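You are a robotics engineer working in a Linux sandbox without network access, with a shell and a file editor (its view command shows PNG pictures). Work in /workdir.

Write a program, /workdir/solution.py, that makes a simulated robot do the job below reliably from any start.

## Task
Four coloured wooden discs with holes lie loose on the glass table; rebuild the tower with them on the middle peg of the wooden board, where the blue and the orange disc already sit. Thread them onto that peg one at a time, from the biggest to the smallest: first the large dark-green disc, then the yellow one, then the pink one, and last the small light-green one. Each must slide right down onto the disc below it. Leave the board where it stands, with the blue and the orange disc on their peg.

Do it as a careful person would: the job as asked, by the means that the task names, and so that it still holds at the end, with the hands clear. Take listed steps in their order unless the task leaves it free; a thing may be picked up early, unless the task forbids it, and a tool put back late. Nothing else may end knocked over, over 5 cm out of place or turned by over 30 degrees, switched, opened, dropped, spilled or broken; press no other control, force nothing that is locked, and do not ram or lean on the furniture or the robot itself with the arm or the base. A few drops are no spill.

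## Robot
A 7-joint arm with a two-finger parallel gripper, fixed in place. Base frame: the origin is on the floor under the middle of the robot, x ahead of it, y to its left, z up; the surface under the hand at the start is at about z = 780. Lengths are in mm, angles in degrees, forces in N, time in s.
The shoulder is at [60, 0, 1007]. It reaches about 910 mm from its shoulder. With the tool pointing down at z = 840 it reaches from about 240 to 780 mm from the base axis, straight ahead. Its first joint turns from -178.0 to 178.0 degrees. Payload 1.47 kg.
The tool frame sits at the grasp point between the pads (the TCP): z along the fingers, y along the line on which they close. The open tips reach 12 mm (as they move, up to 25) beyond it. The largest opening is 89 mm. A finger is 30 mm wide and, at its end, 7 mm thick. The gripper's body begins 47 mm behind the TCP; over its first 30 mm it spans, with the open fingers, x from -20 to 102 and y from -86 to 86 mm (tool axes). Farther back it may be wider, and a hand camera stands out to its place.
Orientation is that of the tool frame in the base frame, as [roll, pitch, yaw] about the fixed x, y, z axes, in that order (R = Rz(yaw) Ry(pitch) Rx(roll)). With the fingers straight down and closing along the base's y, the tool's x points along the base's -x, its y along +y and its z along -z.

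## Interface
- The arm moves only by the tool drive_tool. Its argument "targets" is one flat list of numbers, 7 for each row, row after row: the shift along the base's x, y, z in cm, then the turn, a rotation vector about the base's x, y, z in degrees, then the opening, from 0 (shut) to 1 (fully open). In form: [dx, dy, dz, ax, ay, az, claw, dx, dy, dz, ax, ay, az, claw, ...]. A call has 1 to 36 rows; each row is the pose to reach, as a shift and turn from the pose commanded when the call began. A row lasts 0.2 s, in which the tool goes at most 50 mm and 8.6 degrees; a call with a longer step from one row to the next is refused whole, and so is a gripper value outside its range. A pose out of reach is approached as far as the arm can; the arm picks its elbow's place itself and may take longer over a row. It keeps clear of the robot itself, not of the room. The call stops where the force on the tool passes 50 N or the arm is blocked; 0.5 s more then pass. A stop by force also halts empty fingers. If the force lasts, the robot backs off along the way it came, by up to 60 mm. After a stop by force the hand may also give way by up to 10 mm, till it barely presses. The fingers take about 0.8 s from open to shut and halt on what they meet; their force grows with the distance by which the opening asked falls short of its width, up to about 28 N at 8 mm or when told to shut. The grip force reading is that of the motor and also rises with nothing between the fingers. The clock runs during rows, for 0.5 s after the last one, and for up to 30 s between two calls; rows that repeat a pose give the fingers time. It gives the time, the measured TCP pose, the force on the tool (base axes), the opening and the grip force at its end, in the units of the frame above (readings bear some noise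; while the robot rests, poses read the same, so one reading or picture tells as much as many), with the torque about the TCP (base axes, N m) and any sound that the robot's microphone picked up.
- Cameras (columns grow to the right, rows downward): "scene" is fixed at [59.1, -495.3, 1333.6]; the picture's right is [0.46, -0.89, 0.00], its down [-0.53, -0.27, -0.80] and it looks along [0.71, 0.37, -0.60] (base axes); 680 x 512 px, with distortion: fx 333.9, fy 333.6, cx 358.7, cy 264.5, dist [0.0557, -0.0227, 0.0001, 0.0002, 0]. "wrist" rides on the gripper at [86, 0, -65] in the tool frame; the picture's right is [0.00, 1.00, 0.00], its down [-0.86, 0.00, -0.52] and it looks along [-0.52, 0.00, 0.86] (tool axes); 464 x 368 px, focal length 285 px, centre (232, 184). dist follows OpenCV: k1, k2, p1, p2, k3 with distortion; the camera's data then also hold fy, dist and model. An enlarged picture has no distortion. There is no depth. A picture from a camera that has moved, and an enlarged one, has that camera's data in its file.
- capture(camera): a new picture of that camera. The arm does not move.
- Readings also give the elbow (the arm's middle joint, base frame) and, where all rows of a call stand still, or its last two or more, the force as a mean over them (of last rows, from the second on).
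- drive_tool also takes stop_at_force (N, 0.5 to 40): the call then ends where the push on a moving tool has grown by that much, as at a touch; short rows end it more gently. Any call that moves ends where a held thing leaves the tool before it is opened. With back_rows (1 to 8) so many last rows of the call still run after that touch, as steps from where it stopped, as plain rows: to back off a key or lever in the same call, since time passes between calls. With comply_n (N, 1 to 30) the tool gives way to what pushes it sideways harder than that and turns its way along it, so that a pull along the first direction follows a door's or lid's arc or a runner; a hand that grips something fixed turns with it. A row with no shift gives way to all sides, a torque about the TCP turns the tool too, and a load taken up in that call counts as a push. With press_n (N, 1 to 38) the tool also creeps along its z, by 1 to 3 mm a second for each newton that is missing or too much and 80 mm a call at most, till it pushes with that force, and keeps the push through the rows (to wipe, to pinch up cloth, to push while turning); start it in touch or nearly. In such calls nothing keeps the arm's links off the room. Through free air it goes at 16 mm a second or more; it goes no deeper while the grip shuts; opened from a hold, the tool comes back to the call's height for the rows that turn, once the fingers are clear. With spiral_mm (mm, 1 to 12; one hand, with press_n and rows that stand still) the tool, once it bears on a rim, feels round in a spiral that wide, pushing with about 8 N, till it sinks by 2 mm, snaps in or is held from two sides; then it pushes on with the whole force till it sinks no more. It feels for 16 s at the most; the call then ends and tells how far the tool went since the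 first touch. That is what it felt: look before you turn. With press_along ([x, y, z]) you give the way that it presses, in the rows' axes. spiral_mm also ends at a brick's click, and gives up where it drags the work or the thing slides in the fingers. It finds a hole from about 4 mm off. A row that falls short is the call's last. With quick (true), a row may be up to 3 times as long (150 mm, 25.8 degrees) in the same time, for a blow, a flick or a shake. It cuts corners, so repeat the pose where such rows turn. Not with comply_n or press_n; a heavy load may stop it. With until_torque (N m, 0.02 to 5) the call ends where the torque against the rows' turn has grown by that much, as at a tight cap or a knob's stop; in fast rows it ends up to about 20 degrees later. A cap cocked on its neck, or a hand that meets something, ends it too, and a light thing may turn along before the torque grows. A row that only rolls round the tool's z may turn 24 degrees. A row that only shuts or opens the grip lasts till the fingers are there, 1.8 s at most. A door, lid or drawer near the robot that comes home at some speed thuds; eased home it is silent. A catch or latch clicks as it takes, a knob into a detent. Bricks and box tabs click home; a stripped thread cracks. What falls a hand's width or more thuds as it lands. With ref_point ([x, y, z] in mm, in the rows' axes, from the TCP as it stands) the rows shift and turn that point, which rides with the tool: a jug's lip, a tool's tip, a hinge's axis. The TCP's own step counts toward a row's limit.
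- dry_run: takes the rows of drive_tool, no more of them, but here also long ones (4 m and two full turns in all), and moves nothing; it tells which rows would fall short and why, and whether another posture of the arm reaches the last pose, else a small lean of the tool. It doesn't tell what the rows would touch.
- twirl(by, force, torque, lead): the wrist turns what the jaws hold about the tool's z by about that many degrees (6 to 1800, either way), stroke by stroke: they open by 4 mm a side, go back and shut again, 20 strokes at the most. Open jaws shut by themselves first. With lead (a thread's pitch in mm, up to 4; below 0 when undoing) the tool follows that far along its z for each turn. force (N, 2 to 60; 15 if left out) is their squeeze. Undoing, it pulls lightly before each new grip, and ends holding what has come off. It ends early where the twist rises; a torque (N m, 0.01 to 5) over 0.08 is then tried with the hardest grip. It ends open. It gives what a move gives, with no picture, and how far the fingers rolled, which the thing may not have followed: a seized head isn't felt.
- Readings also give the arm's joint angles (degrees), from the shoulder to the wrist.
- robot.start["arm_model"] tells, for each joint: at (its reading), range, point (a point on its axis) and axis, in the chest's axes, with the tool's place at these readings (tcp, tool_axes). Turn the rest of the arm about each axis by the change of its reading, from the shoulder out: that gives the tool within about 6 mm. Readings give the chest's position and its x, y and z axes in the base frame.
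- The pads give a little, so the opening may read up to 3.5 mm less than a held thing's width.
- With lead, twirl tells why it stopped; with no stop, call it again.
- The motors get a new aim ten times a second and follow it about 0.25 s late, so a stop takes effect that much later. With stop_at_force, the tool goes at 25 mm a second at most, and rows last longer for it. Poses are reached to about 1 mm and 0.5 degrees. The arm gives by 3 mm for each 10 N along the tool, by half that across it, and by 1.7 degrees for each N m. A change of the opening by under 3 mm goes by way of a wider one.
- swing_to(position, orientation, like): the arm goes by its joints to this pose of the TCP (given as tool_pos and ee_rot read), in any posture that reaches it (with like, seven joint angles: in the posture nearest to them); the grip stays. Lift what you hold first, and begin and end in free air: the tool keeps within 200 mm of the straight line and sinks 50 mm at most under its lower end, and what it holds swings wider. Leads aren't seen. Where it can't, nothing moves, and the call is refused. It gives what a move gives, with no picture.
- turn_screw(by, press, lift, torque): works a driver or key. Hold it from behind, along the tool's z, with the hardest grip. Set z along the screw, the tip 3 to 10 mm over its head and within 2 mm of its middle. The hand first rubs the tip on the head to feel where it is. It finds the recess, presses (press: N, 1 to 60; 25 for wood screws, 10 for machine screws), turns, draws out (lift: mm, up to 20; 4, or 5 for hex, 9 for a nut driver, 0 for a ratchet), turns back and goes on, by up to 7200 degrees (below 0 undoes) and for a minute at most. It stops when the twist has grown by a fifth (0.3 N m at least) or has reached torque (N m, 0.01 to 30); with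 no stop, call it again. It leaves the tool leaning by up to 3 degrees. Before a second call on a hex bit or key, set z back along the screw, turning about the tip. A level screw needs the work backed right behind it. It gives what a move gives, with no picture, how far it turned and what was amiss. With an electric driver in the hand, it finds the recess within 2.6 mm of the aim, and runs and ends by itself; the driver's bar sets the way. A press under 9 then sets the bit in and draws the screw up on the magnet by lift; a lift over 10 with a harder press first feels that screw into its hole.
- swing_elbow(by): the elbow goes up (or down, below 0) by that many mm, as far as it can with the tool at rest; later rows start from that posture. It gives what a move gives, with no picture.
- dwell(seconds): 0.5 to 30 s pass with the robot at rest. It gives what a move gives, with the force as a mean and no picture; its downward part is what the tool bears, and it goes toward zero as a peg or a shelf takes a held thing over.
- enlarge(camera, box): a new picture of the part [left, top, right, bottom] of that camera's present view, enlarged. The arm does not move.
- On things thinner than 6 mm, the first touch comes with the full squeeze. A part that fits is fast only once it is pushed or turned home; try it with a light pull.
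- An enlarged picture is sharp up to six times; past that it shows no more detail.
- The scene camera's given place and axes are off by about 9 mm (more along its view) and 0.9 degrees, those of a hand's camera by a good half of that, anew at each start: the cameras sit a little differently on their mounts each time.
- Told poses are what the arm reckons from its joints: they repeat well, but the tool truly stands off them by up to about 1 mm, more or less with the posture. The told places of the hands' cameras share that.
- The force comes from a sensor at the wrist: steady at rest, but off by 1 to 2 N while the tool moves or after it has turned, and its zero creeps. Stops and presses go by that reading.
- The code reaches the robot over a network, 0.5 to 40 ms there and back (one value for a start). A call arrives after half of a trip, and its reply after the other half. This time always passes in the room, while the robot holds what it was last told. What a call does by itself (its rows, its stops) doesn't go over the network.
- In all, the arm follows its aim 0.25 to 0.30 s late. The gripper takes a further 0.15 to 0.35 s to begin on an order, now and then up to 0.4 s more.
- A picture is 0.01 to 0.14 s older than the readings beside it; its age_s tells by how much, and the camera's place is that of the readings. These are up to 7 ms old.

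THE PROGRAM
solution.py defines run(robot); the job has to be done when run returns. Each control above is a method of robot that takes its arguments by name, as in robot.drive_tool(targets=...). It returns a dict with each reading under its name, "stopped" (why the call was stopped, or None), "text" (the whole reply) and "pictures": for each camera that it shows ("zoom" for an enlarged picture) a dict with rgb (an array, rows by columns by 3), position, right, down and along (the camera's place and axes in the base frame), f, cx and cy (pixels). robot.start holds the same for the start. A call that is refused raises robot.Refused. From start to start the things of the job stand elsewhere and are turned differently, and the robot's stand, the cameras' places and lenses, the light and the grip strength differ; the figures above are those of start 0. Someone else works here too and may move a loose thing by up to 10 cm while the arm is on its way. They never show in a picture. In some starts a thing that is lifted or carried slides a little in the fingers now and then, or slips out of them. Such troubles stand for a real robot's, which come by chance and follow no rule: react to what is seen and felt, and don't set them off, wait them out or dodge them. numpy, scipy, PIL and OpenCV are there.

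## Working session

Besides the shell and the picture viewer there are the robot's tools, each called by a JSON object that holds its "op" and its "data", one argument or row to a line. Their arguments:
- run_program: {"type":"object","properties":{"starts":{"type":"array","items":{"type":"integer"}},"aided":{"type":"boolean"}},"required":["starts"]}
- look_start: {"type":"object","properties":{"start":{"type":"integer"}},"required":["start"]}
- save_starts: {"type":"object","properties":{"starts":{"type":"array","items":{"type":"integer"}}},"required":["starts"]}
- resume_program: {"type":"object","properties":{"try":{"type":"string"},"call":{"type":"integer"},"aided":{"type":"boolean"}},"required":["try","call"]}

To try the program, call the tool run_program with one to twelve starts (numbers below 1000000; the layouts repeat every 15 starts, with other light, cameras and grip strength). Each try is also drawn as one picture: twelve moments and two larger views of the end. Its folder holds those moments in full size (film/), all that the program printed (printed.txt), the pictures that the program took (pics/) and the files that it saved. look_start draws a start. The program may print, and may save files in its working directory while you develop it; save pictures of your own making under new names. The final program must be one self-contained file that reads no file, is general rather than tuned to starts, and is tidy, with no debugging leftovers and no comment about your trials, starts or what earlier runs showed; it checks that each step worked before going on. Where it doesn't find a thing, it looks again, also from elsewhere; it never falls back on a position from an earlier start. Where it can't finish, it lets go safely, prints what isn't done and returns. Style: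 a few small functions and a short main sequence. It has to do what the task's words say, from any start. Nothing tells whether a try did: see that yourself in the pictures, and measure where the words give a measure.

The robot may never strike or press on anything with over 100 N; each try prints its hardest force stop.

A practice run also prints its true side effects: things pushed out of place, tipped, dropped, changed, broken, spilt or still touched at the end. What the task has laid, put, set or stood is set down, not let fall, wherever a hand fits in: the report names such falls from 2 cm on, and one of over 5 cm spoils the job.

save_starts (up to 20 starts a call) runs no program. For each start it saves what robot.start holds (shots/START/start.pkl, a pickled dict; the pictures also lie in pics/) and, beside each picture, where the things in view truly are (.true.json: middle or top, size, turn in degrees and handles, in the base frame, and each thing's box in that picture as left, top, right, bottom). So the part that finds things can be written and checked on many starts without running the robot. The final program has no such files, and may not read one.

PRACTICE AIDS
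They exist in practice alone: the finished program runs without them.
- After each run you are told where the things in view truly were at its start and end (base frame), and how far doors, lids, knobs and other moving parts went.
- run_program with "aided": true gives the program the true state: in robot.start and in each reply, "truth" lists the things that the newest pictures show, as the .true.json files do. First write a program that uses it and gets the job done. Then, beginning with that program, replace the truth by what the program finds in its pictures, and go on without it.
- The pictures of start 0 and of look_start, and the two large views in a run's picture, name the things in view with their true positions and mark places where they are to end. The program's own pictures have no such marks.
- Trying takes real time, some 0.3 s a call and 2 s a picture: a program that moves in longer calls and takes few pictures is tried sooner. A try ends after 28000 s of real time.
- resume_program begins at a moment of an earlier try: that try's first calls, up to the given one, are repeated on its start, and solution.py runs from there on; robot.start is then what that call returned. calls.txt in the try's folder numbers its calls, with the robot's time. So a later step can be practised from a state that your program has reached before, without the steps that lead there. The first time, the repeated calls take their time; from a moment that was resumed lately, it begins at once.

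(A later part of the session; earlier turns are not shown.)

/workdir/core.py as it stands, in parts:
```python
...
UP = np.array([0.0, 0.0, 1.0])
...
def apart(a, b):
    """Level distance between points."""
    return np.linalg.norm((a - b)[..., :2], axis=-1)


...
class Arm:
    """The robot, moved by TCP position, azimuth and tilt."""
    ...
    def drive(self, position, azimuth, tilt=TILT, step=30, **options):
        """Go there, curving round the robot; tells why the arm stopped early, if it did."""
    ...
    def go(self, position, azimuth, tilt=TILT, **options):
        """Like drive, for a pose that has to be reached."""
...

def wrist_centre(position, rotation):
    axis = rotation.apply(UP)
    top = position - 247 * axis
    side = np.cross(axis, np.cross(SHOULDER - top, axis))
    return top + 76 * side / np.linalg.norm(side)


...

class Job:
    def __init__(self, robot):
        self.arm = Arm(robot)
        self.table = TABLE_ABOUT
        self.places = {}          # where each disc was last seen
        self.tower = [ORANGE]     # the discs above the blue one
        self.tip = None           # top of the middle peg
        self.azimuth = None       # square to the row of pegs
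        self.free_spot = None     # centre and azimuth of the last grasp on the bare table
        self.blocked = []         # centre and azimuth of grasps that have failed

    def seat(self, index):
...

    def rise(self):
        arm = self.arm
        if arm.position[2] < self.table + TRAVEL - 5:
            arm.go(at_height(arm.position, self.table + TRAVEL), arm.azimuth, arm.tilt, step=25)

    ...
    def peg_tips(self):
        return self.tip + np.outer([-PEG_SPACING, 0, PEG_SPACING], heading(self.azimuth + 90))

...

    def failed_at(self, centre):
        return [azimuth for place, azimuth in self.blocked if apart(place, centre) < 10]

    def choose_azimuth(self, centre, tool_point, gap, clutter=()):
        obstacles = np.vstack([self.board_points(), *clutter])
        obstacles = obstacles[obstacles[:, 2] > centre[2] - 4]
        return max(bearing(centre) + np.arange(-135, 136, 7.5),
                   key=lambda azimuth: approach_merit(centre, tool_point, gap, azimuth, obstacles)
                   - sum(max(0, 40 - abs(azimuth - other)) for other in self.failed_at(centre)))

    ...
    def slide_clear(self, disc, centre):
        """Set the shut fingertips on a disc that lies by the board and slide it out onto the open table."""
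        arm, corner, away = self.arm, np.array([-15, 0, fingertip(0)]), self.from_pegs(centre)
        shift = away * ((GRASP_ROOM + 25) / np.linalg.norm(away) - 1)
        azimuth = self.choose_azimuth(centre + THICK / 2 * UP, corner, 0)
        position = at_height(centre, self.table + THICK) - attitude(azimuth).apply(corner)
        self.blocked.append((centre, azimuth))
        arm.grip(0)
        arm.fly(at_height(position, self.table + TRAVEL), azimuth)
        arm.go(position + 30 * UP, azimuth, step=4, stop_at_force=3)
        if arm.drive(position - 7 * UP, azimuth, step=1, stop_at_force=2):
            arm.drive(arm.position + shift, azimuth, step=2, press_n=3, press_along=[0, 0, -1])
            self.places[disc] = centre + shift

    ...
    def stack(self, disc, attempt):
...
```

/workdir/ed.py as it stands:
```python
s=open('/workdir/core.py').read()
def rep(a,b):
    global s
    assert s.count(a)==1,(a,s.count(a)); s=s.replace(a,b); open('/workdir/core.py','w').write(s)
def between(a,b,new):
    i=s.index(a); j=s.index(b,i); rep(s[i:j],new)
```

```bash
cd /workdir && for s in 150 151 152; do echo == $s; grep -E '\] -?0\.[0-9] J|find_peg_tip' runs/028_start$s/dbg.txt | awk '$1=="V" || $6+0<900' | sed 's/ J .* |/ |/' | cut -c1-140; done
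```

```text
== 150
V 22 find_peg_tip orange [521.47, 124.55, 924.48]
M 51 86.8 [450.7, 95.4, 853.1] -54 [0.0, -0.2, -0.1] 0.0 | 
M 52 94.3 [451.3, 95.7, 819.9] -54 [-0.1, 0.0, 0.1] 0.0 | stopped in row 35: the force on the tool changed by as much as was ask
M 53 98.7 [413.1, 97.2, 818.7] -54 [-0.7, 0.2, 1.9] 0.0 | 
M 54 99.4 [413.6, 97.0, 818.9] -54 [-0.2, 0.0, 0.2] 0.0 | 
V 74 find_peg_tip orange [521.39, 124.59, 924.48]
M 116 210.1 [520.9, 250.5, 852.5] -2 [0.1, 0.0, 0.1] 0.0 | 
M 117 217.7 [520.4, 250.5, 819.1] -2 [-0.2, -0.2, 0.0] 0.0 | stopped in row 36: the force on the tool changed by as much as was ask
M 118 223.3 [518.5, 298.3, 818.6] -2 [0.5, -0.7, 1.5] 0.0 | stopped in row 24: the force on the tool passed its limit at 50 N (the
M 119 224.1 [518.4, 299.3, 818.5] -2 [0.0, -0.1, 0.6] 0.0 | 
V 139 find_peg_tip dark-green [520.11, 122.72, 924.48]
M 189 334.6 [522.0, 248.4, 852.6] -92 [0.0, 0.0, 0.3] 0.0 | 
M 190 342.2 [521.9, 248.4, 819.0] -92 [0.2, 0.0, 0.3] 0.0 | stopped in row 35: the force on the tool changed by as much as was ask
M 191 348.0 [522.3, 298.2, 818.8] -92 [0.1, -2.1, 3.5] 0.0 | 
M 192 348.7 [522.3, 298.2, 818.8] -92 [0.1, -2.1, 3.7] 0.0 | 
V 212 find_peg_tip yellow [517.95, 120.38, 924.48]
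M 254 450.7 [580.6, 21.4, 853.6] 70 [0.1, 0.2, 0.0] 0.0 | 
M 255 458.2 [580.9, 21.0, 818.6] 70 [-0.1, 0.2, -0.1] 0.0 | stopped in row 35: the force on the tool changed by as much as was ask
M 256 462.3 [613.4, 7.1, 818.4] 70 [-1.4, 1.0, 3.6] 0.0 | 
M 257 463.1 [613.4, 7.2, 818.4] 70 [-1.1, 0.4, 3.4] 0.0 | 
V 280 find_peg_tip pink [513.43, 121.95, 924.48]
== 151
V 22 find_peg_tip orange [570.87, 75.81, 924.53]
M 51 91.1 [502.7, 90.7, 853.2] 64 [0.0, 0.1, -0.1] 0.0 | 
M 52 98.7 [503.0, 91.1, 819.2] 64 [-0.1, -0.1, -0.1] 0.0 | stopped in row 35: the force on the tool changed by as much as was ask
M 53 103.1 [465.6, 92.5, 818.9] 64 [1.6, 0.6, 3.4] 0.0 | 
M 54 103.8 [465.6, 92.5, 818.9] 64 [1.7, 0.5, 3.2] 0.0 | 
V 71 find_peg_tip orange [570.94, 75.63, 924.53]
M 111 204.1 [502.6, 62.2, 852.7] -60 [-0.1, 0.0, 0.1] 0.0 | 
M 112 211.9 [502.6, 63.1, 818.9] -60 [0.1, -0.2, 0.6] 0.0 | stopped in row 36: the force on the tool changed by as much as was ask
M 113 216.5 [463.4, 65.0, 818.9] -60 [1.6, 0.1, 3.4] 0.0 | 
M 114 217.3 [463.4, 65.0, 819.0] -60 [1.5, 0.2, 3.6] 0.0 | 
V 131 find_peg_tip dark-green [570.89, 75.92, 924.53]
M 173 324.0 [571.0, 200.6, 853.0] -9 [0.0, -0.1, 0.4] 0.0 | 
M 174 331.7 [570.7, 200.1, 819.0] -8 [0.1, 0.3, 0.4] 0.0 | stopped in row 36: the force on the tool changed by as much as was ask
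M 175 337.3 [571.0, 248.4, 819.1] -9 [-0.1, -1.7, 3.1] 0.0 | 
M 176 338.0 [570.9, 248.6, 819.1] -9 [0.2, -1.7, 3.0] 0.0 | 
V 196 find_peg_tip yellow [569.1, 73.6, 924.53]
M 236 432.4 [508.0, 125.2, 852.8] -60 [0.0, 0.4, 0.0] 0.0 | 
M 237 440.0 [508.1, 125.5, 818.9] -60 [-0.2, 0.0, 0.5] 0.0 | stopped in row 35: the force on the tool changed by as much as was ask
M 238 445.1 [463.4, 126.1, 818.8] -60 [0.6, -0.4, 3.4] 0.0 | 
M 239 445.9 [463.4, 126.2, 818.8] -60 [0.8, -0.4, 2.8] 0.0 | 
V 256 find_peg_tip pink [568.68, 73.4, 924.53]
== 152
V 22 find_peg_tip orange [520.43, 175.91, 924.46]
M 52 91.0 [581.8, 76.0, 852.8] 69 [0.0, -0.2, -0.2] 0.0 | 
M 53 98.6 [581.6, 76.4, 819.2] 68 [-0.1, 0.1, 0.5] 0.0 | stopped in row 35: the force on the tool changed by as much as was ask
M 54 102.6 [613.0, 63.1, 819.3] 69 [-1.0, -0.5, 2.6] 0.0 | 
M 55 103.3 [613.0, 63.1, 819.3] 69 [-0.4, -0.6, 2.0] 0.0 | 
V 75 find_peg_tip orange [520.62, 176.49, 924.46]
M 114 200.5 [451.6, 155.6, 853.1] -46 [0.4, 0.0, 0.2] 0.0 | 
M 115 208.0 [452.0, 155.3, 818.8] -46 [-0.1, 0.0, -0.1] 0.0 | stopped in row 35: the force on the tool changed by as much as was ask
M 116 212.6 [413.3, 157.0, 818.5] -46 [1.8, -0.4, 3.8] 0.0 | 
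M 117 213.3 [413.1, 157.1, 818.5] -46 [1.8, -0.5, 3.4] 0.0 | 
V 134 find_peg_tip dark-green [520.49, 176.51, 924.46]
M 184 323.9 [521.5, 300.7, 853.5] -5 [-0.2, 0.1, -0.3] 0.0 | 
M 185 330.9 [521.5, 301.2, 823.0] -5 [-0.2, 0.1, 0.2] 0.0 | stopped in row 32: the force on the tool changed by as much as was ask
M 186 336.4 [522.2, 349.3, 822.5] -4 [-0.2, -0.3, -0.1] 0.0 | 
M 187 337.1 [522.6, 349.0, 822.9] -4 [0.0, 0.0, 0.1] 0.0 | 
M 202 359.7 [523.2, 319.2, 852.8] -18 [0.3, 0.1, 0.1] 0.0 | 
M 203 367.4 [523.2, 319.3, 818.8] -18 [0.0, -0.4, -0.1] 0.0 | stopped in row 36: the force on the tool changed by as much as was ask
M 204 371.1 [523.8, 349.5, 818.6] -18 [-0.4, -0.8, 1.3] 0.0 | 
M 205 371.9 [524.1, 349.4, 818.6] -18 [-0.4, -0.2, -0.1] 0.0 | 
V 225 find_peg_tip yellow [518.68, 174.5, 924.46]
M 267 468.8 [582.9, 75.1, 852.6] 128 [0.0, 0.2, 0.3] 0.0 | 
M 268 476.2 [582.4, 74.1, 819.2] 128 [0.1, -0.1, 0.2] 0.0 | stopped in row 35: the force on the tool changed by as much as was ask
M 269 480.3 [614.1, 59.9, 818.9] 129 [-1.4, 0.4, 3.1] 0.0 | 
M 270 481.0 [614.2, 59.8, 818.9] 129 [-1.1, 0.3, 3.0] 0.0 | 
V 290 find_peg_tip pink [517.95, 175.02, 924.46]
```

```bash
cd /workdir && python3 - <<'E'
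from ed import *
rep("step=2, press_n=3, press_along=[0, 0, -1])","step=2, stop_at_force=12, press_n=3, press_along=[0, 0, -1])")
E
cat > exp2.py <<'E'

def run(robot):
    arm=Arm(robot); arm.opening=0
    print(arm.position)
    print(arm.drive(arm.position+[0,48,0],arm.azimuth,step=2,stop_at_force=12,press_n=3,press_along=[0,0,-1]),arm.position)
    arm.go(arm.position+150*UP,arm.azimuth)
E
cat core.py exp2.py > solution.py
```

```text
(no output)
```

{"op": "resume_program", "data": {
  "try": "028_start150",
  "call": 117
}}

```text
start 150: the program ran to its end; ended at 225 s after 2 calls; force stops 0; side effects: none; picture: runs/029_start150/film.png
truly, at the start (base frame, mm): large green disc middle [632.0, -117.0, 788.0], turned -147.0 degrees; middle peg top [521.0, 125.0, 792.0], turned -92.0 degrees; yellow disc middle [348.0, 40.0, 788.0], turned 32.0 degrees; pink disc middle [507.0, 522.0, 788.0], turned -157.0 degrees; small green disc middle [478.0, 399.0, 788.0], turned 42.0 degrees; orange disc middle [522.0, 126.0, 815.0], turned -73.0 degrees; blue disc middle [521.0, 125.0, 800.0], turned -90.0 degrees; wooden peg board middle [521.0, 125.0, 852.0], turned -92.0 degrees
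truly, at the end (base frame, mm): large green disc middle [520.0, 124.0, 831.0], turned 125.0 degrees; middle peg top [520.0, 124.0, 792.0], turned -91.0 degrees; yellow disc middle [523.0, 298.0, 788.0], turned 85.0 degrees; pink disc middle [507.0, 522.0, 788.0], turned -157.0 degrees; small green disc middle [478.0, 399.0, 788.0], turned 42.0 degrees; terminal cover middle [653.0, 367.0, 816.0], turned to -0.0 degrees (shut 0.0, open 85.0); orange disc middle [520.0, 124.0, 815.0], turned -72.0 degrees; blue disc middle [519.0, 123.0, 800.0], turned -89.0 degrees; wooden peg board middle [520.0, 124.0, 852.0], turned -91.0 degrees; red stop button middle [681.0, 473.0, 869.0], slid to 0.0 (shut 0.0, open 4.0); power unit middle [723.0, 414.0, 818.0], turned -90.0 degrees; black capacitor middle [785.0, 458.0, 863.0], turned -90.0 degrees; small grey parts bag middle [742.0, 561.0, 786.0]; mains cord middle [773.0, 29.0, 783.0]
truly, parts that move: terminal cover turns from 0 (shut) to 85 (open) degrees: -0 at the start, -0 to -0 on the way, -0 at the end; red stop button slides from 0 (shut) to 4 (open) mm: 0 at the start, 0 to 0 on the way, 0 at the end
[520.2 250.4 819.4]
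None [520.4 297.6 819. ]
```

```bash
cd /workdir && (python3 -m pyflakes core.py 2>&1 | head); awk 'length>120' core.py; wc -l core.py; python3 - <<'E'
import ast,re
s=open('core.py').read(); t=ast.parse(s)
names=[n.name for n in ast.walk(t) if isinstance(n,ast.FunctionDef)]+re.findall(r'\b[A-Z][A-Z_]{2,}\b',s)
print([n for n in set(names) if len(re.findall(r'\b'+n+r'\b',s))<2])
print(sorted([(n.end_lineno-n.lineno+1,n.name) for n in ast.walk(t) if isinstance(n,ast.FunctionDef)])[-8:])
E
sed -n 1,45p core.py; sed -n 284,312p core.py; sed -n 428,480p core.py; sed -n 520,660p core.py
```

```text
python3.13: No module named pyflakes
654 core.py
['CHAIN_APPROX_NONE', 'run', 'RETR_EXTERNAL', 'MORPH_OPEN', 'MORPH_CLOSE']
[(15, 'search'), (15, 'sight_peg'), (17, 'run'), (18, 'fit_ring'), (19, 'hover'), (20, 'calibrate'), (24, 'thread'), (26, 'pick')]
"""Rebuild the tower of discs on the middle peg of the board.

The hand leans back while it works. Its camera then sees the discs from above, and the peg passes
in front of the gripper's body, so that each disc can be led all the way down before it is let go.
Lengths are in mm and angles in degrees; an azimuth is the compass direction the fingers point in.
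"""
from collections import namedtuple

import cv2
import numpy as np
from scipy.ndimage import map_coordinates
from scipy.optimize import least_squares
from scipy.spatial.transform import Rotation

Disc = namedtuple("Disc", "name diameter hue hue_span saturation")
Ring = namedtuple("Ring", "centre scale cover hue")

ORANGE = Disc("orange", 52.8, 16, 13, 0.5)
LOOSE = [Disc("dark-green", 48.3, 113, 30, 0.33), Disc("yellow", 43.6, 57, 15, 0.35),
         Disc("pink", 39.1, 351, 18, 0.3), Disc("light-green", 34.1, 87, 25, 0.27)]
THICK = 15.3
WOOD_HUE = 33
BOARD_HALF_LENGTH, BOARD_HALF_WIDTH, BOARD_HEIGHT = 100, 40, 12.3
PEG_RADIUS, PEG_SPACING, PEG_HEIGHT = 5.1, 67.5, 145
TABLE_ABOUT = 780

UP = np.array([0.0, 0.0, 1.0])
SHOULDER = np.array([60.0, 0.0, 1007.0])
CAMERA = np.array([86.0, 0.0, -65.0])
CAMERA_AXES = np.array([[0, 1, 0], [-0.856, 0, -0.517], [-0.517, 0, 0.856]]).T
EASY_JOINTS = np.array([[-150, -100, -150, 0, -150, -10, -168], [150, 70, 150, 175, 150, 150, 168]])
FULL_GAP = 89
SLACK = 18          # how much wider than a disc the fingers stand as they come down round it
GRASP_ROOM = 80     # how far from the row of pegs a disc has to lie for the open hand to fit
TILT = 39           # lean of the hand from the vertical when it handles a disc
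DOWN = 31           # lean at which the hand's camera looks straight down
TRAVEL = 198        # height of the TCP over the table at which hand and disc clear the pegs


class Trouble(Exception):
    """A step has not worked."""


def heading(azimuth):
    angle = np.radians(azimuth)
                raise Trouble(stopped)
            if self.is_at(position, azimuth):
                return
        raise Trouble("a pose is out of reach")

    def unwind(self):
        """Go high up, where the upper arm stands upright, and swing from there to an untwisted posture."""
        ahead = float(np.clip(bearing(self.position) - 20 * np.sign(self.joints[0]), -20, 40))
        self.go(SHOULDER + 650 * heading(ahead) + 160 * UP, ahead)
        goal = SHOULDER + 500 * heading(ahead) + 200 * UP
        self.command(self.robot.swing_to, ahead, position=goal.tolist(), orientation=[180, -TILT, ahead],
                     like=[ahead, -22, 0, 115, 0, 52, 0])

    def fly(self, position, azimuth, tilt=TILT):
        """A move above the pegs, elbow on top. An empty arm that ends twisted or short unwinds and comes anew."""
        if apart(self.position, position) > 100:
            self.command(self.robot.swing_elbow, self.azimuth, by=300)
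        stopped = self.drive(position, azimuth, tilt)
        if stopped:
            raise Trouble(stopped)
        twisted = any(self.joints != self.joints.clip(*EASY_JOINTS))
        if self.opening > 0 and (twisted or np.linalg.norm(self.position - position) > 10):
            self.unwind()
        if not self.is_at(position, azimuth):
            self.go(position, azimuth, tilt)

    def put_camera(self, eye, azimuth, tilt):
        self.fly(eye - attitude(azimuth, tilt).apply(CAMERA), azimuth, tilt)

            if found[disc] is not None:
                return self.places[disc]
        raise Trouble(f"the {disc.name} disc is nowhere to be seen")

    def calibrate(self, attempt):
        """Sight the orange disc from several poses to learn how the camera sits and how high the table is."""
        arm, views, centres = self.arm, [], []
        centre = self.search(ORANGE)
        ahead = bearing(centre) - 15 + 10 * attempt
        for angle, offset, height, turn, tilt in ((90, 150, 400, 0, DOWN), (-90, 150, 400, 0, DOWN),
                                                  (0, 0, 275, -70, DOWN), (0, 0, 275, 0, DOWN), (0, 0, 275, 90, DOWN),
                                                  (45, 85, 245, 45, 0), (-35, 85, 245, -35, 0)):
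            arm.put_camera(centre + offset * heading(ahead + angle) + height * UP, ahead + turn, tilt)
            view = arm.look_at(centre, 110)
            seen = find_disc(view, ORANGE, centre[2])
            if seen is not None:
                views.append(view)
                centres.append(seen)
                centre = np.mean(centres, axis=0)
        if len(views) < 6:
            raise Trouble("the orange disc was sighted too seldom")
        arm.mount, self.places[ORANGE] = fit_mount(views, centres)
        self.table += self.places[ORANGE][2] - self.seat(0)
        self.tip, self.azimuth = at_height(self.places[ORANGE], self.table + PEG_HEIGHT), ahead

    def look_down_peg(self, z, back=12):
        """An enlarged view of the tower at height z, from that far behind the middle peg."""
        eye = self.tip - back * heading(self.azimuth)
        position = at_height(eye - attitude(self.azimuth, DOWN).apply(CAMERA), self.table + TRAVEL)
        self.arm.fly(position, self.azimuth, DOWN)
        return self.arm.look_at(at_height(self.tip, z), 90)

    def sight_peg(self):
        """Bring the camera over the middle peg and measure its tip and the line of the pegs."""
        top, z = self.tower[-1], self.level(self.tower[-1])
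        for back in (12, 12, 8, 16, 12):
            view = self.look_down_peg(z, back)
            centre = find_disc(view, top, z)
            if centre is None:
                self.tip = at_height(self.search(top), self.tip[2])
                continue
            tip = find_peg_tip(view, top, centre, self.tip[2])
            if tip is not None and apart(tip, self.tip) < 5 and apart(tip, centre) < 5:
                self.tip, self.azimuth = tip, find_board_azimuth(self.arm.look(), tip)
                return
            self.tip = at_height(centre, self.tip[2])
        raise Trouble("the tip of the middle peg does not show")

    def peg_tips(self):
        return self.tip + np.outer([-PEG_SPACING, 0, PEG_SPACING], heading(self.azimuth + 90))

    def board_points(self):
        """Points on the board, its pegs and the tower."""
    def slide_clear(self, disc, centre):
        """Set the shut fingertips on a disc that lies by the board and slide it out onto the open table."""
        arm, corner, away = self.arm, np.array([-15, 0, fingertip(0)]), self.from_pegs(centre)
        shift = away * ((GRASP_ROOM + 25) / np.linalg.norm(away) - 1)
        azimuth = self.choose_azimuth(centre + THICK / 2 * UP, corner, 0)
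        position = at_height(centre, self.table + THICK) - attitude(azimuth).apply(corner)
        self.blocked.append((centre, azimuth))
        arm.grip(0)
        arm.fly(at_height(position, self.table + TRAVEL), azimuth)
        arm.go(position + 30 * UP, azimuth, step=4, stop_at_force=3)
        if arm.drive(position - 7 * UP, azimuth, step=1, stop_at_force=2):
            arm.drive(arm.position + shift, azimuth, step=2, stop_at_force=12, press_n=3, press_along=[0, 0, -1])
            self.places[disc] = centre + shift

    def pick(self, disc):
        """Lower the fingers round the disc until they touch the table, then grip it."""
        arm = self.arm
        centre, azimuth = self.hover(disc)
        if apart(centre, self.peg_tips()).min() < 12:
            raise Trouble(f"the {disc.name} disc hangs on a peg, but not in its place")
        if self.is_by_board(centre):
            self.slide_clear(disc, centre)
            raise Trouble(f"the {disc.name} disc first had to be slid clear of the board")
        offset = attitude(azimuth).apply(grip_point(disc))
        self.blocked.append((centre, azimuth))
        arm.go(at_height(centre - offset, self.table + TRAVEL - 10), azimuth)
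        arm.go(centre - offset + 22 * UP, azimuth, step=5, stop_at_force=6)
        expected, centre = centre, find_disc(arm.look_at(centre, disc.diameter + 25), disc, centre[2])
        if centre is None or np.linalg.norm(centre - expected) > 6:
            raise Trouble(f"the {disc.name} disc is no longer under the hand")
        arm.go(centre - offset + 3 * UP, azimuth, step=4, stop_at_force=4)
        touched = arm.drive(centre - offset - 7 * UP, azimuth, step=1.5, stop_at_force=3)
        advance = (fingertip(disc.diameter) - fingertip(arm.gap)) * np.cos(np.radians(TILT))
        arm.go(at_height(centre - offset, arm.position[2] + advance + 0.6) if touched else centre - offset, azimuth)
        arm.grip(0)
        if not arm.holds(disc):
            raise Trouble(f"the fingers missed the {disc.name} disc")
        self.blocked.pop()
        self.free_spot = centre, azimuth
        self.rise()

    def held_offset(self, disc):
        """From the TCP to the centre of the held disc."""
        arm = self.arm
        if arm.gap < arm.gap_at_grip - 0.04 * disc.diameter:
            raise Trouble(f"the {disc.name} disc has tipped in the fingers or left them")
        expected = arm.position + arm.rotation.apply(grip_point(disc))
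        centre = find_disc(arm.look_at(expected, disc.diameter + 20), disc, expected[2])
        if centre is None or np.linalg.norm(centre - expected) > 7:
            raise Trouble(f"the {disc.name} disc does not sit well in the fingers")
        return centre - arm.position

    def thread(self, disc):
        """Centre the hole over the peg, lead the disc down until it rests on the tower, and let go."""
        arm = self.arm
        self.sight_peg()
        arm.go(arm.position, self.azimuth, TILT)
        offset = self.held_offset(disc)
        for _ in range(4):
            arm.go(self.tip - offset + 15 * UP, self.azimuth, step=15)
            offset = self.held_offset(disc)
            if apart(arm.position + offset, self.tip) < 1.2:
                break
        arm.go(self.tip - offset - 15 * UP, self.azimuth, step=2, stop_at_force=4)
        seated = at_height(self.tip, self.seat(len(self.tower))) - offset
        for force in (5, 10, 15):
            stopped = arm.drive(seated + 7 * UP, self.azimuth, step=5, stop_at_force=force)
            if not arm.holds(disc):
                raise Trouble(f"the {disc.name} disc has left the fingers")
            if not stopped:
                break
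        touched = arm.drive(seated - 7 * UP, self.azimuth, step=1.5, stop_at_force=3)
        if not touched or arm.position[2] > seated[2] + 6:
            raise Trouble(f"the {disc.name} disc was not felt to meet the tower")
        arm.grip(disc.diameter + 12)
        self.rise()

    def is_seated(self, disc):
        """Whether the disc shows on the peg, right on top of the tower."""
        seat = at_height(self.tip, self.seat(len(self.tower)))
        centre = find_disc(self.look_down_peg(seat[2]), disc, seat[2])
        return centre is not None and apart(centre, seat) < 7 and abs(centre[2] - seat[2]) < 0.75 * THICK

    def lay_down(self, disc):
        """Carry the held disc to the free spot and lower it until it touches the table."""
        arm, (centre, azimuth) = self.arm, self.free_spot
        position = centre - attitude(azimuth).apply(grip_point(disc))
        if apart(arm.position, position) > 10:
            self.rise()
            arm.fly(at_height(position, self.table + TRAVEL), azimuth)
        if not arm.drive(position + 20 * UP, azimuth, step=5, stop_at_force=5):
            arm.drive(position - 3 * UP, azimuth, step=0.6, stop_at_force=2)
        self.places[disc] = centre

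    def clear_hand(self, disc):
        """Get back to an open, empty hand at travel height."""
        arm = self.arm
        arm.grip(arm.opening)
        if arm.opening == 0 and arm.gap > PEG_RADIUS:
            held = arm.position + arm.rotation.apply(grip_point(disc))
            on_peg = apart(held, self.tip) < 10 and held[2] < self.tip[2] - THICK
            if arm.gap > THICK - 2.5 and not on_peg:
                self.lay_down(disc)
            arm.grip(disc.diameter + 12)
        self.rise()
        arm.grip(disc.diameter + SLACK)

    def stack(self, disc, attempt):
        if attempt:
            retried(lambda _: self.clear_hand(disc), 2)
        if not (attempt and self.is_seated(disc)):
            self.pick(disc)
            self.thread(disc)
            if not self.is_seated(disc):
                raise Trouble(f"the {disc.name} disc does not show on top of the tower")
        self.tower.append(disc)


def run(robot):
    job, disc = Job(robot), LOOSE[0]
    try:
        job.rise()
        retried(job.calibrate, 3)
        retried(lambda _: job.sight_peg(), 2)
        for disc in LOOSE:
            retried(lambda attempt: job.stack(disc, attempt), 8)
        job.arm.go(job.arm.position + 80 * UP, job.azimuth)
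        print("The tower is rebuilt.")
    except Trouble as trouble:
        left = ", ".join(other.name for other in LOOSE if other not in job.tower)
        print(f"Stopped: {trouble}. Discs not on the tower: {left or 'none'}.")
        try:
            retried(lambda _: job.clear_hand(disc), 2)
        except Trouble as further:
            print(f"The hand could not be cleared: {further}")
```

```bash
cd /workdir && python3 - <<'E'
from ed import *
rep('''"""A move above the pegs, elbow on top. An empty arm that ends twisted or short unwinds and comes anew."""''',
    '''"""A move above the pegs, elbow on top. With the hand open, an arm that gets twisted is unwound."""''')
rep('''def wrist_centre(position, rotation):
''','''def wrist_centre(position, rotation):
    """About where the forearm ends for that pose of the TCP."""
''')
rep('''class Job:
''','''class Job:
    """What has been measured of the table, the board and the discs, and the steps that use it."""

''')
rep('''    def stack(self, disc, attempt):
''','''    def stack(self, disc, attempt):
        """Put one disc on the tower; after a failed attempt, first free the hand and look whether it is there."""
''')
rep('''        self.places = {}          # where''','''        self.places = {}          # where''')
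rep('''    def peg_tips(self):
''','''    def peg_tips(self):
        """The tips of all three pegs."""
''')
rep('''    def failed_at(self, centre):
        return [azimuth for place, azimuth in self.blocked if apart(place, centre) < 10]

    def choose_azimuth(self, centre, tool_point, gap, clutter=()):
''','''    def choose_azimuth(self, centre, tool_point, gap, clutter=()):
        """The best direction to reach the centre in, shunning those that have failed there."""
        failed = [azimuth for place, azimuth in self.blocked if apart(place, centre) < 10]
''')
rep("for other in self.failed_at(centre)))","for other in failed))")
rep('''    def rise(self):
''','''    def rise(self):
        """Straight up to travel height."""
''')
E
awk 'length>120' core.py; grep -c failed_at core.py; cp core.py solution.py; python3 -c "import solution"; md5sum solution.py; python3 -c "
print([ (s,s%15) for s in [600000+1006*k for k in range(24)]])"
```

```text
0
fdf38c399b70c3cc1fca2a7747ed9cbc  solution.py
[(600000, 0), (601006, 1), (602012, 2), (603018, 3), (604024, 4), (605030, 5), (606036, 6), (607042, 7), (608048, 8), (609054, 9), (610060, 10), (611066, 11), (612072, 12), (613078, 13), (614084, 14), (615090, 0), (616096, 1), (617102, 2), (618108, 3), (619114, 4), (620120, 5), (621126, 6), (622132, 7), (623138, 8)]
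```

{"op": "run_program", "data": {
  "starts": [600000,601006,602012,603018,604024,605030,606036,607042,608048,609054,610060,611066]
}}

```text
start 600000: the program ran to its end; ended at 198 s after 145 calls; force stops 0; side effects: none; picture: runs/030_start600000/film.png
truly, at the start (base frame, mm): large green disc middle [632.0, -117.0, 788.0], turned -147.0 degrees; middle peg top [521.0, 125.0, 792.0], turned -92.0 degrees; yellow disc middle [348.0, 40.0, 788.0], turned 32.0 degrees; pink disc middle [507.0, 522.0, 788.0], turned -157.0 degrees; small green disc middle [478.0, 399.0, 788.0], turned 42.0 degrees
truly, at the end (base frame, mm): large green disc middle [522.0, 126.0, 831.0], turned -137.0 degrees; middle peg top [521.0, 126.0, 792.0], turned -92.0 degrees; yellow disc middle [521.0, 126.0, 846.0], turned 133.0 degrees; pink disc middle [522.0, 126.0, 861.0], turned 152.0 degrees; small green disc middle [522.0, 126.0, 876.0], turned -4.0 degrees; orange disc middle [522.0, 126.0, 815.0], turned -73.0 degrees; blue disc middle [521.0, 125.0, 800.0], turned -90.0 degrees; wooden peg board middle [521.0, 126.0, 852.0], turned -92.0 degrees; terminal cover middle [653.0, 367.0, 816.0], turned to -0.0 degrees (shut 0.0, open 85.0); mains cord middle [773.0, 29.0, 783.0]; red stop button middle [681.0, 473.0, 869.0], slid to 0.0 (shut 0.0, open 4.0)
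truly, parts that move: terminal cover turns from 0 (shut) to 85 (open) degrees: -0 at the start, -0 to -0 on the way, -0 at the end; red stop button slides from 0 (shut) to 4 (open) mm: 0 at the start, 0 to 0 on the way, 0 at the end
The tower is rebuilt.

start 601006: the program ran to its end; ended at 226 s after 170 calls; force stops 0; side effects: none; picture: runs/030_start601006/film.png
truly, at the start (base frame, mm): large green disc middle [689.0, -178.0, 788.0], turned 161.0 degrees; middle peg top [571.0, 75.0, 792.0], turned -92.0 degrees; yellow disc middle [494.0, -144.0, 788.0], turned 15.0 degrees; pink disc middle [567.0, 436.0, 788.0], turned -165.0 degrees; small green disc middle [399.0, 296.0, 788.0], turned 131.0 degrees; orange disc middle [572.0, 76.0, 815.0], turned -73.0 degrees; blue disc middle [571.0, 75.0, 800.0], turned -90.0 degrees; wooden peg board middle [571.0, 75.0, 852.0], turned -92.0 degrees; mains cord middle [823.0, -21.0, 783.0]
truly, at the end (base frame, mm): large green disc middle [572.0, 76.0, 831.0], turned 176.0 degrees; middle peg top [571.0, 75.0, 792.0], turned -92.0 degrees; yellow disc middle [571.0, 76.0, 846.0], turned 14.0 degrees; pink disc middle [571.0, 76.0, 861.0], turned 153.0 degrees; small green disc middle [572.0, 75.0, 876.0], turned 148.0 degrees; orange disc middle [572.0, 76.0, 815.0], turned -73.0 degrees; blue disc middle [571.0, 75.0, 800.0], turned -90.0 degrees; wooden peg board middle [571.0, 75.0, 852.0], turned -92.0 degrees; terminal cover middle [703.0, 317.0, 816.0], turned to -0.0 degrees (shut 0.0, open 85.0); mains cord middle [823.0, -21.0, 783.0]; red stop button middle [731.0, 423.0, 869.0], slid to 0.0 (shut 0.0, open 4.0)
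truly, parts that move: terminal cover turns from 0 (shut) to 85 (open) degrees: -0 at the start, -0 to -0 on the way, -0 at the end; red stop button slides from 0 (shut) to 4 (open) mm: 0 at the start, 0 to 0 on the way, 0 at the end
Trying again: the yellow disc has tipped in the fingers or left them
Trying again: stopped in row 8: the held thing left the tool; the commanded pose is now the measured one
The tower is rebuilt.

start 602012: the program ran to its end; ended at 203 s after 143 calls; force stops 0; side effects: none; picture: runs/030_start602012/film.png
truly, at the start (base frame, mm): large green disc middle [616.0, 30.0, 788.0], turned -160.0 degrees; middle peg top [521.0, 175.0, 792.0], turned -92.0 degrees; yellow disc middle [356.0, 150.0, 788.0], turned -21.0 degrees; pink disc middle [471.0, 548.0, 788.0], turned 59.0 degrees; small green disc middle [449.0, 342.0, 788.0], turned -17.0 degrees; orange disc middle [522.0, 176.0, 815.0], turned -73.0 degrees; blue disc middle [521.0, 175.0, 800.0], turned -90.0 degrees; wooden peg board middle [521.0, 175.0, 852.0], turned -92.0 degrees
truly, at the end (base frame, mm): large green disc middle [522.0, 177.0, 831.0], turned 149.0 degrees; middle peg top [521.0, 175.0, 792.0], turned -92.0 degrees; yellow disc middle [522.0, 175.0, 846.0], turned 45.0 degrees; pink disc middle [521.0, 176.0, 861.0], turned 4.0 degrees; small green disc middle [521.0, 175.0, 876.0], turned -55.0 degrees; orange disc middle [522.0, 176.0, 815.0], turned -73.0 degrees; blue disc middle [521.0, 175.0, 800.0], turned -90.0 degrees; wooden peg board middle [521.0, 175.0, 852.0], turned -92.0 degrees; terminal cover middle [653.0, 417.0, 816.0], turned to -0.0 degrees (shut 0.0, open 85.0); mains cord middle [773.0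, 79.0, 783.0]; red stop button middle [681.0, 523.0, 869.0], slid to 0.0 (shut 0.0, open 4.0)
truly, parts that move: terminal cover turns from 0 (shut) to 85 (open) degrees: -0 at the start, -0 to -0 on the way, -0 at the end; red stop button slides from 0 (shut) to 4 (open) mm: 0 at the start, 0 to 0 on the way, 0 at the end
The tower is rebuilt.

start 603018: the program ran to its end; ended at 597 s after 351 calls; force stops 0; side effects: none; picture: runs/030_start603018/film.png
truly, at the start (base frame, mm): large green disc middle [658.0, 5.0, 788.0], turned 130.0 degrees; middle peg top [471.0, 175.0, 792.0], turned -92.0 degrees; yellow disc middle [327.0, -32.0, 788.0], turned -154.0 degrees; pink disc middle [423.0, 562.0, 788.0], turned -26.0 degrees; small green disc middle [371.0, 418.0, 788.0], turned 176.0 degrees; orange disc middle [472.0, 176.0, 815.0], turned -73.0 degrees; blue disc middle [471.0, 175.0, 800.0], turned -90.0 degrees; wooden peg board middle [471.0, 175.0, 852.0], turned -92.0 degrees; mains cord middle [723.0, 79.0, 783.0]
truly, at the end (base frame, mm): large green disc middle [472.0, 175.0, 831.0], turned 102.0 degrees; middle peg top [471.0, 175.0, 792.0], turned -92.0 degrees; yellow disc middle [471.0, 176.0, 846.0], turned 91.0 degrees; pink disc middle [423.0, 562.0, 788.0], turned -26.0 degrees; small green disc middle [371.0, 418.0, 788.0], turned 176.0 degrees
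truly, parts that move: terminal cover turns from 0 (shut) to 85 (open) degrees: -0 at the start, -0 to -0 on the way, -0 at the end; red stop button slides from 0 (shut) to 4 (open) mm: 0 at the start, 0 to 0 on the way, 0 at the end
Trying again: the pink disc is nowhere to be seen
Trying again: the pink disc is nowhere to be seen
Trying again: the pink disc is nowhere to be seen
Trying again: the pink disc is nowhere to be seen
Trying again: the pink disc is nowhere to be seen
Trying again: the pink disc is nowhere to be seen
Trying again: the pink disc is nowhere to be seen
Stopped: the pink disc is nowhere to be seen. Discs not on the tower: pink, light-green.

start 604024: the program ran to its end; ended at 243 s after 172 calls; force stops 0; side effects: none; picture: runs/030_start604024/film.png
truly, at the start (base frame, mm): large green disc middle [688.0, -70.0, 788.0], turned 78.0 degrees; middle peg top [471.0, 175.0, 792.0], turned -92.0 degrees; yellow disc middle [349.0, -109.0, 788.0], turned -173.0 degrees; pink disc middle [390.0, 463.0, 788.0], turned 130.0 degrees; small green disc middle [333.0, 331.0, 788.0], turned -174.0 degrees; orange disc middle [472.0, 176.0, 815.0], turned -73.0 degrees; blue disc middle [471.0, 175.0, 800.0], turned -90.0 degrees; wooden peg board middle [471.0, 175.0, 852.0], turned -92.0 degrees
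truly, at the end (base frame, mm): large green disc middle [472.0, 175.0, 831.0], turned 77.0 degrees; middle peg top [471.0, 174.0, 792.0], turned -92.0 degrees; yellow disc middle [471.0, 175.0, 846.0], turned 102.0 degrees; pink disc middle [471.0, 175.0, 861.0], turned 72.0 degrees; small green disc middle [472.0, 175.0, 876.0], turned -167.0 degrees; orange disc middle [472.0, 175.0, 815.0], turned -73.0 degrees; blue disc middle [471.0, 174.0, 800.0], turned -90.0 degrees; wooden peg board middle [471.0, 174.0, 852.0], turned -92.0 degrees; terminal cover middle [603.0, 417.0, 816.0], turned to -0.0 degrees (shut 0.0, open 85.0); mains cord middle [723.0, 79.0, 783.0]; red stop button middle [631.0, 523.0, 869.0], slid to 0.0 (shut 0.0, open 4.0)
truly, parts that move: terminal cover turns from 0 (shut) to 85 (open) degrees: -0 at the start, -0 to -0 on the way, -0 at the end; red stop button slides from 0 (shut) to 4 (open) mm: 0 at the start, 0 to 0 on the way, 0 at the end
Trying again: the pink disc does not sit well in the fingers
The tower is rebuilt.

start 605030: the program ran to its end; ended at 213 s after 143 calls; force stops 0; side effects: none; picture: runs/030_start605030/film.png
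truly, at the start (base frame, mm): large green disc middle [634.0, 69.0, 788.0], turned 157.0 degrees; middle peg top [521.0, 125.0, 792.0], turned -92.0 degrees; yellow disc middle [392.0, -65.0, 788.0], turned 163.0 degrees; pink disc middle [500.0, 539.0, 788.0], turned -92.0 degrees; small green disc middle [465.0, 356.0, 788.0], turned 15.0 degrees; orange disc middle [522.0, 126.0, 815.0], turned -73.0 degrees; blue disc middle [521.0, 125.0, 800.0], turned -90.0 degrees; wooden peg board middle [521.0, 125.0, 852.0], turned -92.0 degrees
truly, at the end (base frame, mm): large green disc middle [522.0, 126.0, 831.0], turned 50.0 degrees; middle peg top [521.0, 126.0, 792.0], turned -92.0 degrees; yellow disc middle [521.0, 126.0, 846.0], turned 74.0 degrees; pink disc middle [522.0, 126.0, 861.0], turned -144.0 degrees; small green disc middle [521.0, 126.0, 876.0], turned -29.0 degrees; orange disc middle [522.0, 126.0, 815.0], turned -73.0 degrees; blue disc middle [521.0, 125.0, 800.0], turned -90.0 degrees; wooden peg board middle [521.0, 126.0, 852.0], turned -92.0 degrees; terminal cover middle [653.0, 367.0, 816.0], turned to -0.0 degrees (shut 0.0, open 85.0); mains cord middle [773.0, 29.0, 783.0]; red stop button middle [680.0, 473.0, 869.0], slid to 0.0 (shut 0.0, open 4.0)
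truly, parts that move: terminal cover turns from 0 (shut) to 85 (open) degrees: -0 at the start, -0 to -0 on the way, -0 at the end; red stop button slides from 0 (shut) to 4 (open) mm: 0 at the start, 0 to 0 on the way, 0 at the end
The tower is rebuilt.

start 606036: the program ran to its end; ended at 206 s after 143 calls; force stops 0; side effects: none; picture: runs/030_start606036/film.png
truly, at the start (base frame, mm): large green disc middle [680.0, 107.0, 788.0], turned -75.0 degrees; middle peg top [471.0, 175.0, 792.0], turned -92.0 degrees; yellow disc middle [395.0, 19.0, 788.0], turned -25.0 degrees; pink disc middle [430.0, 573.0, 788.0], turned 109.0 degrees; small green disc middle [396.0, 475.0, 788.0], turned -76.0 degrees; orange disc middle [472.0, 176.0, 815.0], turned -73.0 degrees; blue disc middle [471.0, 175.0, 800.0], turned -90.0 degrees; wooden peg board middle [471.0, 175.0, 852.0], turned -92.0 degrees; terminal cover middle [603.0, 417.0, 816.0], turned to -0.0 degrees (shut 0.0, open 85.0)
truly, at the end (base frame, mm): large green disc middle [472.0, 175.0, 831.0], turned -156.0 degrees; middle peg top [471.0, 175.0, 792.0], turned -92.0 degrees; yellow disc middle [472.0, 176.0, 846.0], turned -122.0 degrees; pink disc middle [472.0, 175.0, 861.0], turned 49.0 degrees; small green disc middle [472.0, 176.0, 876.0], turned -134.0 degrees; orange disc middle [472.0, 176.0, 815.0], turned -73.0 degrees; blue disc middle [471.0, 175.0, 800.0], turned -90.0 degrees; wooden peg board middle [471.0, 175.0, 852.0], turned -92.0 degrees; terminal cover middle [603.0, 417.0, 816.0], turned to -0.0 degrees (shut 0.0, open 85.0); mains cord middle [723.0, 79.0, 783.0]; red stop button middle [631.0, 523.0, 869.0], slid to 0.0 (shut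 0.0, open 4.0)
truly, parts that move: terminal cover turns from 0 (shut) to 85 (open) degrees: -0 at the start, -0 to -0 on the way, -0 at the end; red stop button slides from 0 (shut) to 4 (open) mm: 0 at the start, 0 to 0 on the way, 0 at the end; laptop lid turns from 0 (shut) to 135 (open) degrees: 115.4 at the start, 115.4 to 115.4 on the way, 115.4 at the end; servo flange turns from 0 (shut) to 360 (open) degrees: 0 at the start, 0 to 0 on the way, 0 at the end
The tower is rebuilt.

start 607042: the program ran to its end; ended at 202 s after 139 calls; force stops 0; side effects: none; picture: runs/030_start607042/film.png
truly, at the start (base frame, mm): large green disc middle [762.0, 18.0, 788.0], turned -63.0 degrees; middle peg top [521.0, 125.0, 792.0], turned -92.0 degrees; yellow disc middle [463.0, -31.0, 788.0], turned 135.0 degrees; pink disc middle [518.0, 454.0, 788.0], turned -145.0 degrees; small green disc middle [446.0, 366.0, 788.0], turned -99.0 degrees; orange disc middle [522.0, 126.0, 815.0], turned -73.0 degrees; blue disc middle [521.0, 125.0, 800.0], turned -90.0 degrees; wooden peg board middle [521.0, 125.0, 852.0], turned -92.0 degrees; terminal cover middle [653.0, 367.0, 816.0], turned to -0.0 degrees (shut 0.0, open 85.0); red stop button middle [680.0, 473.0, 869.0], slid to 0.0 (shut 0.0, open 4.0); power unit middle [723.0, 414.0, 818.0], turned -90.0 degrees; black capacitor middle [785.0, 458.0, 863.0], turned -90.0 degrees
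truly, at the end (base frame, mm): large green disc middle [522.0, 127.0, 831.0], turned -117.0 degrees; middle peg top [521.0, 126.0, 792.0], turned -92.0 degrees; yellow disc middle [522.0, 126.0, 846.0], turned 67.0 degrees; pink disc middle [522.0, 126.0, 861.0], turned -138.0 degrees; small green disc middle [522.0, 126.0, 876.0], turned -140.0 degrees; orange disc middle [522.0, 126.0, 815.0], turned -73.0 degrees; blue disc middle [521.0, 125.0, 800.0], turned -90.0 degrees; wooden peg board middle [521.0, 126.0, 852.0], turned -92.0 degrees; terminal cover middle [653.0, 367.0, 816.0], turned to -0.0 degrees (shut 0.0, open 85.0); mains cord middle [773.0, 29.0, 783.0]
truly, parts that move: terminal cover turns from 0 (shut) to 85 (open) degrees: -0 at the start, -0 to -0 on the way, -0 at the end; red stop button slides from 0 (shut) to 4 (open) mm: 0 at the start, 0 to 0 on the way, 0 at the end
The tower is rebuilt.

start 608048: the program ran to its end; ended at 195 s after 140 calls; force stops 0; side effects: none; picture: runs/030_start608048/film.png
truly, at the start (base frame, mm): large green disc middle [653.0, -53.0, 788.0], turned 159.0 degrees; middle peg top [521.0, 125.0, 792.0], turned -92.0 degrees; yellow disc middle [451.0, -134.0, 788.0], turned -69.0 degrees; pink disc middle [495.0, 455.0, 788.0], turned -109.0 degrees; small green disc middle [413.0, 371.0, 788.0], turned -108.0 degrees; orange disc middle [522.0, 126.0, 815.0], turned -73.0 degrees; blue disc middle [521.0, 125.0, 800.0], turned -90.0 degrees; wooden peg board middle [521.0, 125.0, 852.0], turned -92.0 degrees
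truly, at the end (base frame, mm): large green disc middle [522.0, 127.0, 831.0], turned 139.0 degrees; middle peg top [521.0, 126.0, 792.0], turned -92.0 degrees; yellow disc middle [520.0, 126.0, 846.0], turned -110.0 degrees; pink disc middle [520.0, 126.0, 861.0], turned -158.0 degrees; small green disc middle [521.0, 127.0, 876.0], turned -139.0 degrees; orange disc middle [521.0, 127.0, 815.0], turned -73.0 degrees; blue disc middle [520.0, 126.0, 800.0], turned -90.0 degrees; wooden peg board middle [521.0, 126.0, 852.0], turned -92.0 degrees; terminal cover middle [653.0, 367.0, 816.0], turned to -0.0 degrees (shut 0.0, open 85.0); mains cord middle [773.0, 29.0, 783.0]; red stop button middle [681.0, 473.0, 869.0], slid to 0.0 (shut 0.0, open 4.0)
truly, parts that move: terminal cover turns from 0 (shut) to 85 (open) degrees: -0 at the start, -0 to -0 on the way, -0 at the end; red stop button slides from 0 (shut) to 4 (open) mm: 0 at the start, 0 to 0 on the way, 0 at the end
The tower is rebuilt.

start 609054: the program ran to its end; ended at 196 s after 145 calls; force stops 0; side effects: none; picture: runs/030_start609054/film.png
truly, at the start (base frame, mm): large green disc middle [720.0, -2.0, 788.0], turned 33.0 degrees; middle peg top [471.0, 175.0, 792.0], turned -92.0 degrees; yellow disc middle [408.0, -39.0, 788.0], turned 102.0 degrees; pink disc middle [438.0, 521.0, 788.0], turned -137.0 degrees; small green disc middle [296.0, 398.0, 788.0], turned 92.0 degrees; orange disc middle [472.0, 176.0, 815.0], turned -73.0 degrees; blue disc middle [471.0, 175.0, 800.0], turned -90.0 degrees; wooden peg board middle [471.0, 175.0, 852.0], turned -92.0 degrees
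truly, at the end (base frame, mm): large green disc middle [472.0, 175.0, 831.0], turned 1.0 degrees; middle peg top [471.0, 175.0, 792.0], turned -92.0 degrees; yellow disc middle [472.0, 176.0, 846.0], turned 15.0 degrees; pink disc middle [470.0, 176.0, 861.0], turned 165.0 degrees; small green disc middle [471.0, 175.0, 876.0], turned 83.0 degrees; orange disc middle [472.0, 176.0, 815.0], turned -73.0 degrees; blue disc middle [471.0, 175.0, 800.0], turned -90.0 degrees; wooden peg board middle [471.0, 175.0, 852.0], turned -92.0 degrees; terminal cover middle [603.0, 417.0, 816.0], turned to -0.0 degrees (shut 0.0, open 85.0); mains cord middle [723.0, 79.0, 783.0]; red stop button middle [631.0, 523.0, 869.0], slid to 0.0 (shut 0.0, open 4.0)
truly, parts that move: terminal cover turns from 0 (shut) to 85 (open) degrees: -0 at the start, -0 to -0 on the way, -0 at the end; red stop button slides from 0 (shut) to 4 (open) mm: 0 at the start, 0 to 0 on the way, 0 at the end
The tower is rebuilt.

start 610060: the program ran to its end; ended at 198 s after 142 calls; force stops 0; side effects: none; picture: runs/030_start610060/film.png
truly, at the start (base frame, mm): large green disc middle [667.0, 99.0, 788.0], turned 155.0 degrees; middle peg top [571.0, 125.0, 792.0], turned -92.0 degrees; yellow disc middle [532.0, -58.0, 788.0], turned 154.0 degrees; pink disc middle [555.0, 501.0, 788.0], turned -59.0 degrees; small green disc middle [440.0, 285.0, 788.0], turned -109.0 degrees; orange disc middle [572.0, 126.0, 815.0], turned -73.0 degrees; blue disc middle [571.0, 125.0, 800.0], turned -90.0 degrees; wooden peg board middle [571.0, 125.0, 852.0], turned -92.0 degrees; terminal cover middle [703.0, 367.0, 816.0], turned to -0.0 degrees (shut 0.0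, open 85.0); red stop button middle [731.0, 473.0, 869.0], slid to 0.0 (shut 0.0, open 4.0)
truly, at the end (base frame, mm): large green disc middle [571.0, 126.0, 831.0], turned 43.0 degrees; middle peg top [571.0, 125.0, 792.0], turned -92.0 degrees; yellow disc middle [571.0, 125.0, 846.0], turned 114.0 degrees; pink disc middle [571.0, 125.0, 861.0], turned -106.0 degrees; small green disc middle [571.0, 125.0, 876.0], turned -103.0 degrees; orange disc middle [572.0, 126.0, 815.0], turned -73.0 degrees; blue disc middle [571.0, 125.0, 800.0], turned -90.0 degrees; wooden peg board middle [571.0, 125.0, 852.0], turned -92.0 degrees; terminal cover middle [703.0, 367.0, 816.0], turned to -0.0 degrees (shut 0.0, open 85.0); mains cord middle [823.0, 29.0, 783.0]
truly, parts that move: terminal cover turns from 0 (shut) to 85 (open) degrees: -0 at the start, -0 to -0 on the way, -0 at the end; red stop button slides from 0 (shut) to 4 (open) mm: 0 at the start, 0 to 0 on the way, 0 at the end
The tower is rebuilt.

start 611066: the program ran to its end; ended at 188 s after 138 calls; force stops 0; side effects: none; picture: runs/030_start611066/film.png
truly, at the start (base frame, mm): large green disc middle [724.0, -73.0, 788.0], turned -139.0 degrees; middle peg top [521.0, 175.0, 792.0], turned -92.0 degrees; yellow disc middle [373.0, -84.0, 788.0], turned 80.0 degrees; pink disc middle [514.0, 475.0, 788.0], turned -139.0 degrees; small green disc middle [433.0, 426.0, 788.0], turned -102.0 degrees; orange disc middle [522.0, 176.0, 815.0], turned -73.0 degrees; blue disc middle [521.0, 175.0, 800.0], turned -90.0 degrees
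truly, at the end (base frame, mm): large green disc middle [522.0, 177.0, 831.0], turned -136.0 degrees; middle peg top [522.0, 177.0, 792.0], turned -92.0 degrees; yellow disc middle [521.0, 177.0, 846.0], turned -10.0 degrees; pink disc middle [522.0, 178.0, 861.0], turned -158.0 degrees; small green disc middle [522.0, 176.0, 876.0], turned -162.0 degrees; orange disc middle [522.0, 178.0, 815.0], turned -73.0 degrees; blue disc middle [521.0, 177.0, 800.0], turned -90.0 degrees; wooden peg board middle [522.0, 177.0, 852.0], turned -92.0 degrees; terminal cover middle [653.0, 417.0, 816.0], turned to -0.0 degrees (shut 0.0, open 85.0); mains cord middle [773.0, 79.0, 783.0]; red stop button middle [681.0, 523.0, 869.0], slid to 0.0 (shut 0.0, open 4.0)
truly, parts that move: terminal cover turns from 0 (shut) to 85 (open) degrees: -0 at the start, -0 to -0 on the way, -0 at the end; red stop button slides from 0 (shut) to 4 (open) mm: 0 at the start, 0 to 0 on the way, 0 at the end; servo flange turns from 0 (shut) to 360 (open) degrees: 0 at the start, 0 to 0 on the way, 0 at the end
The tower is rebuilt.
```

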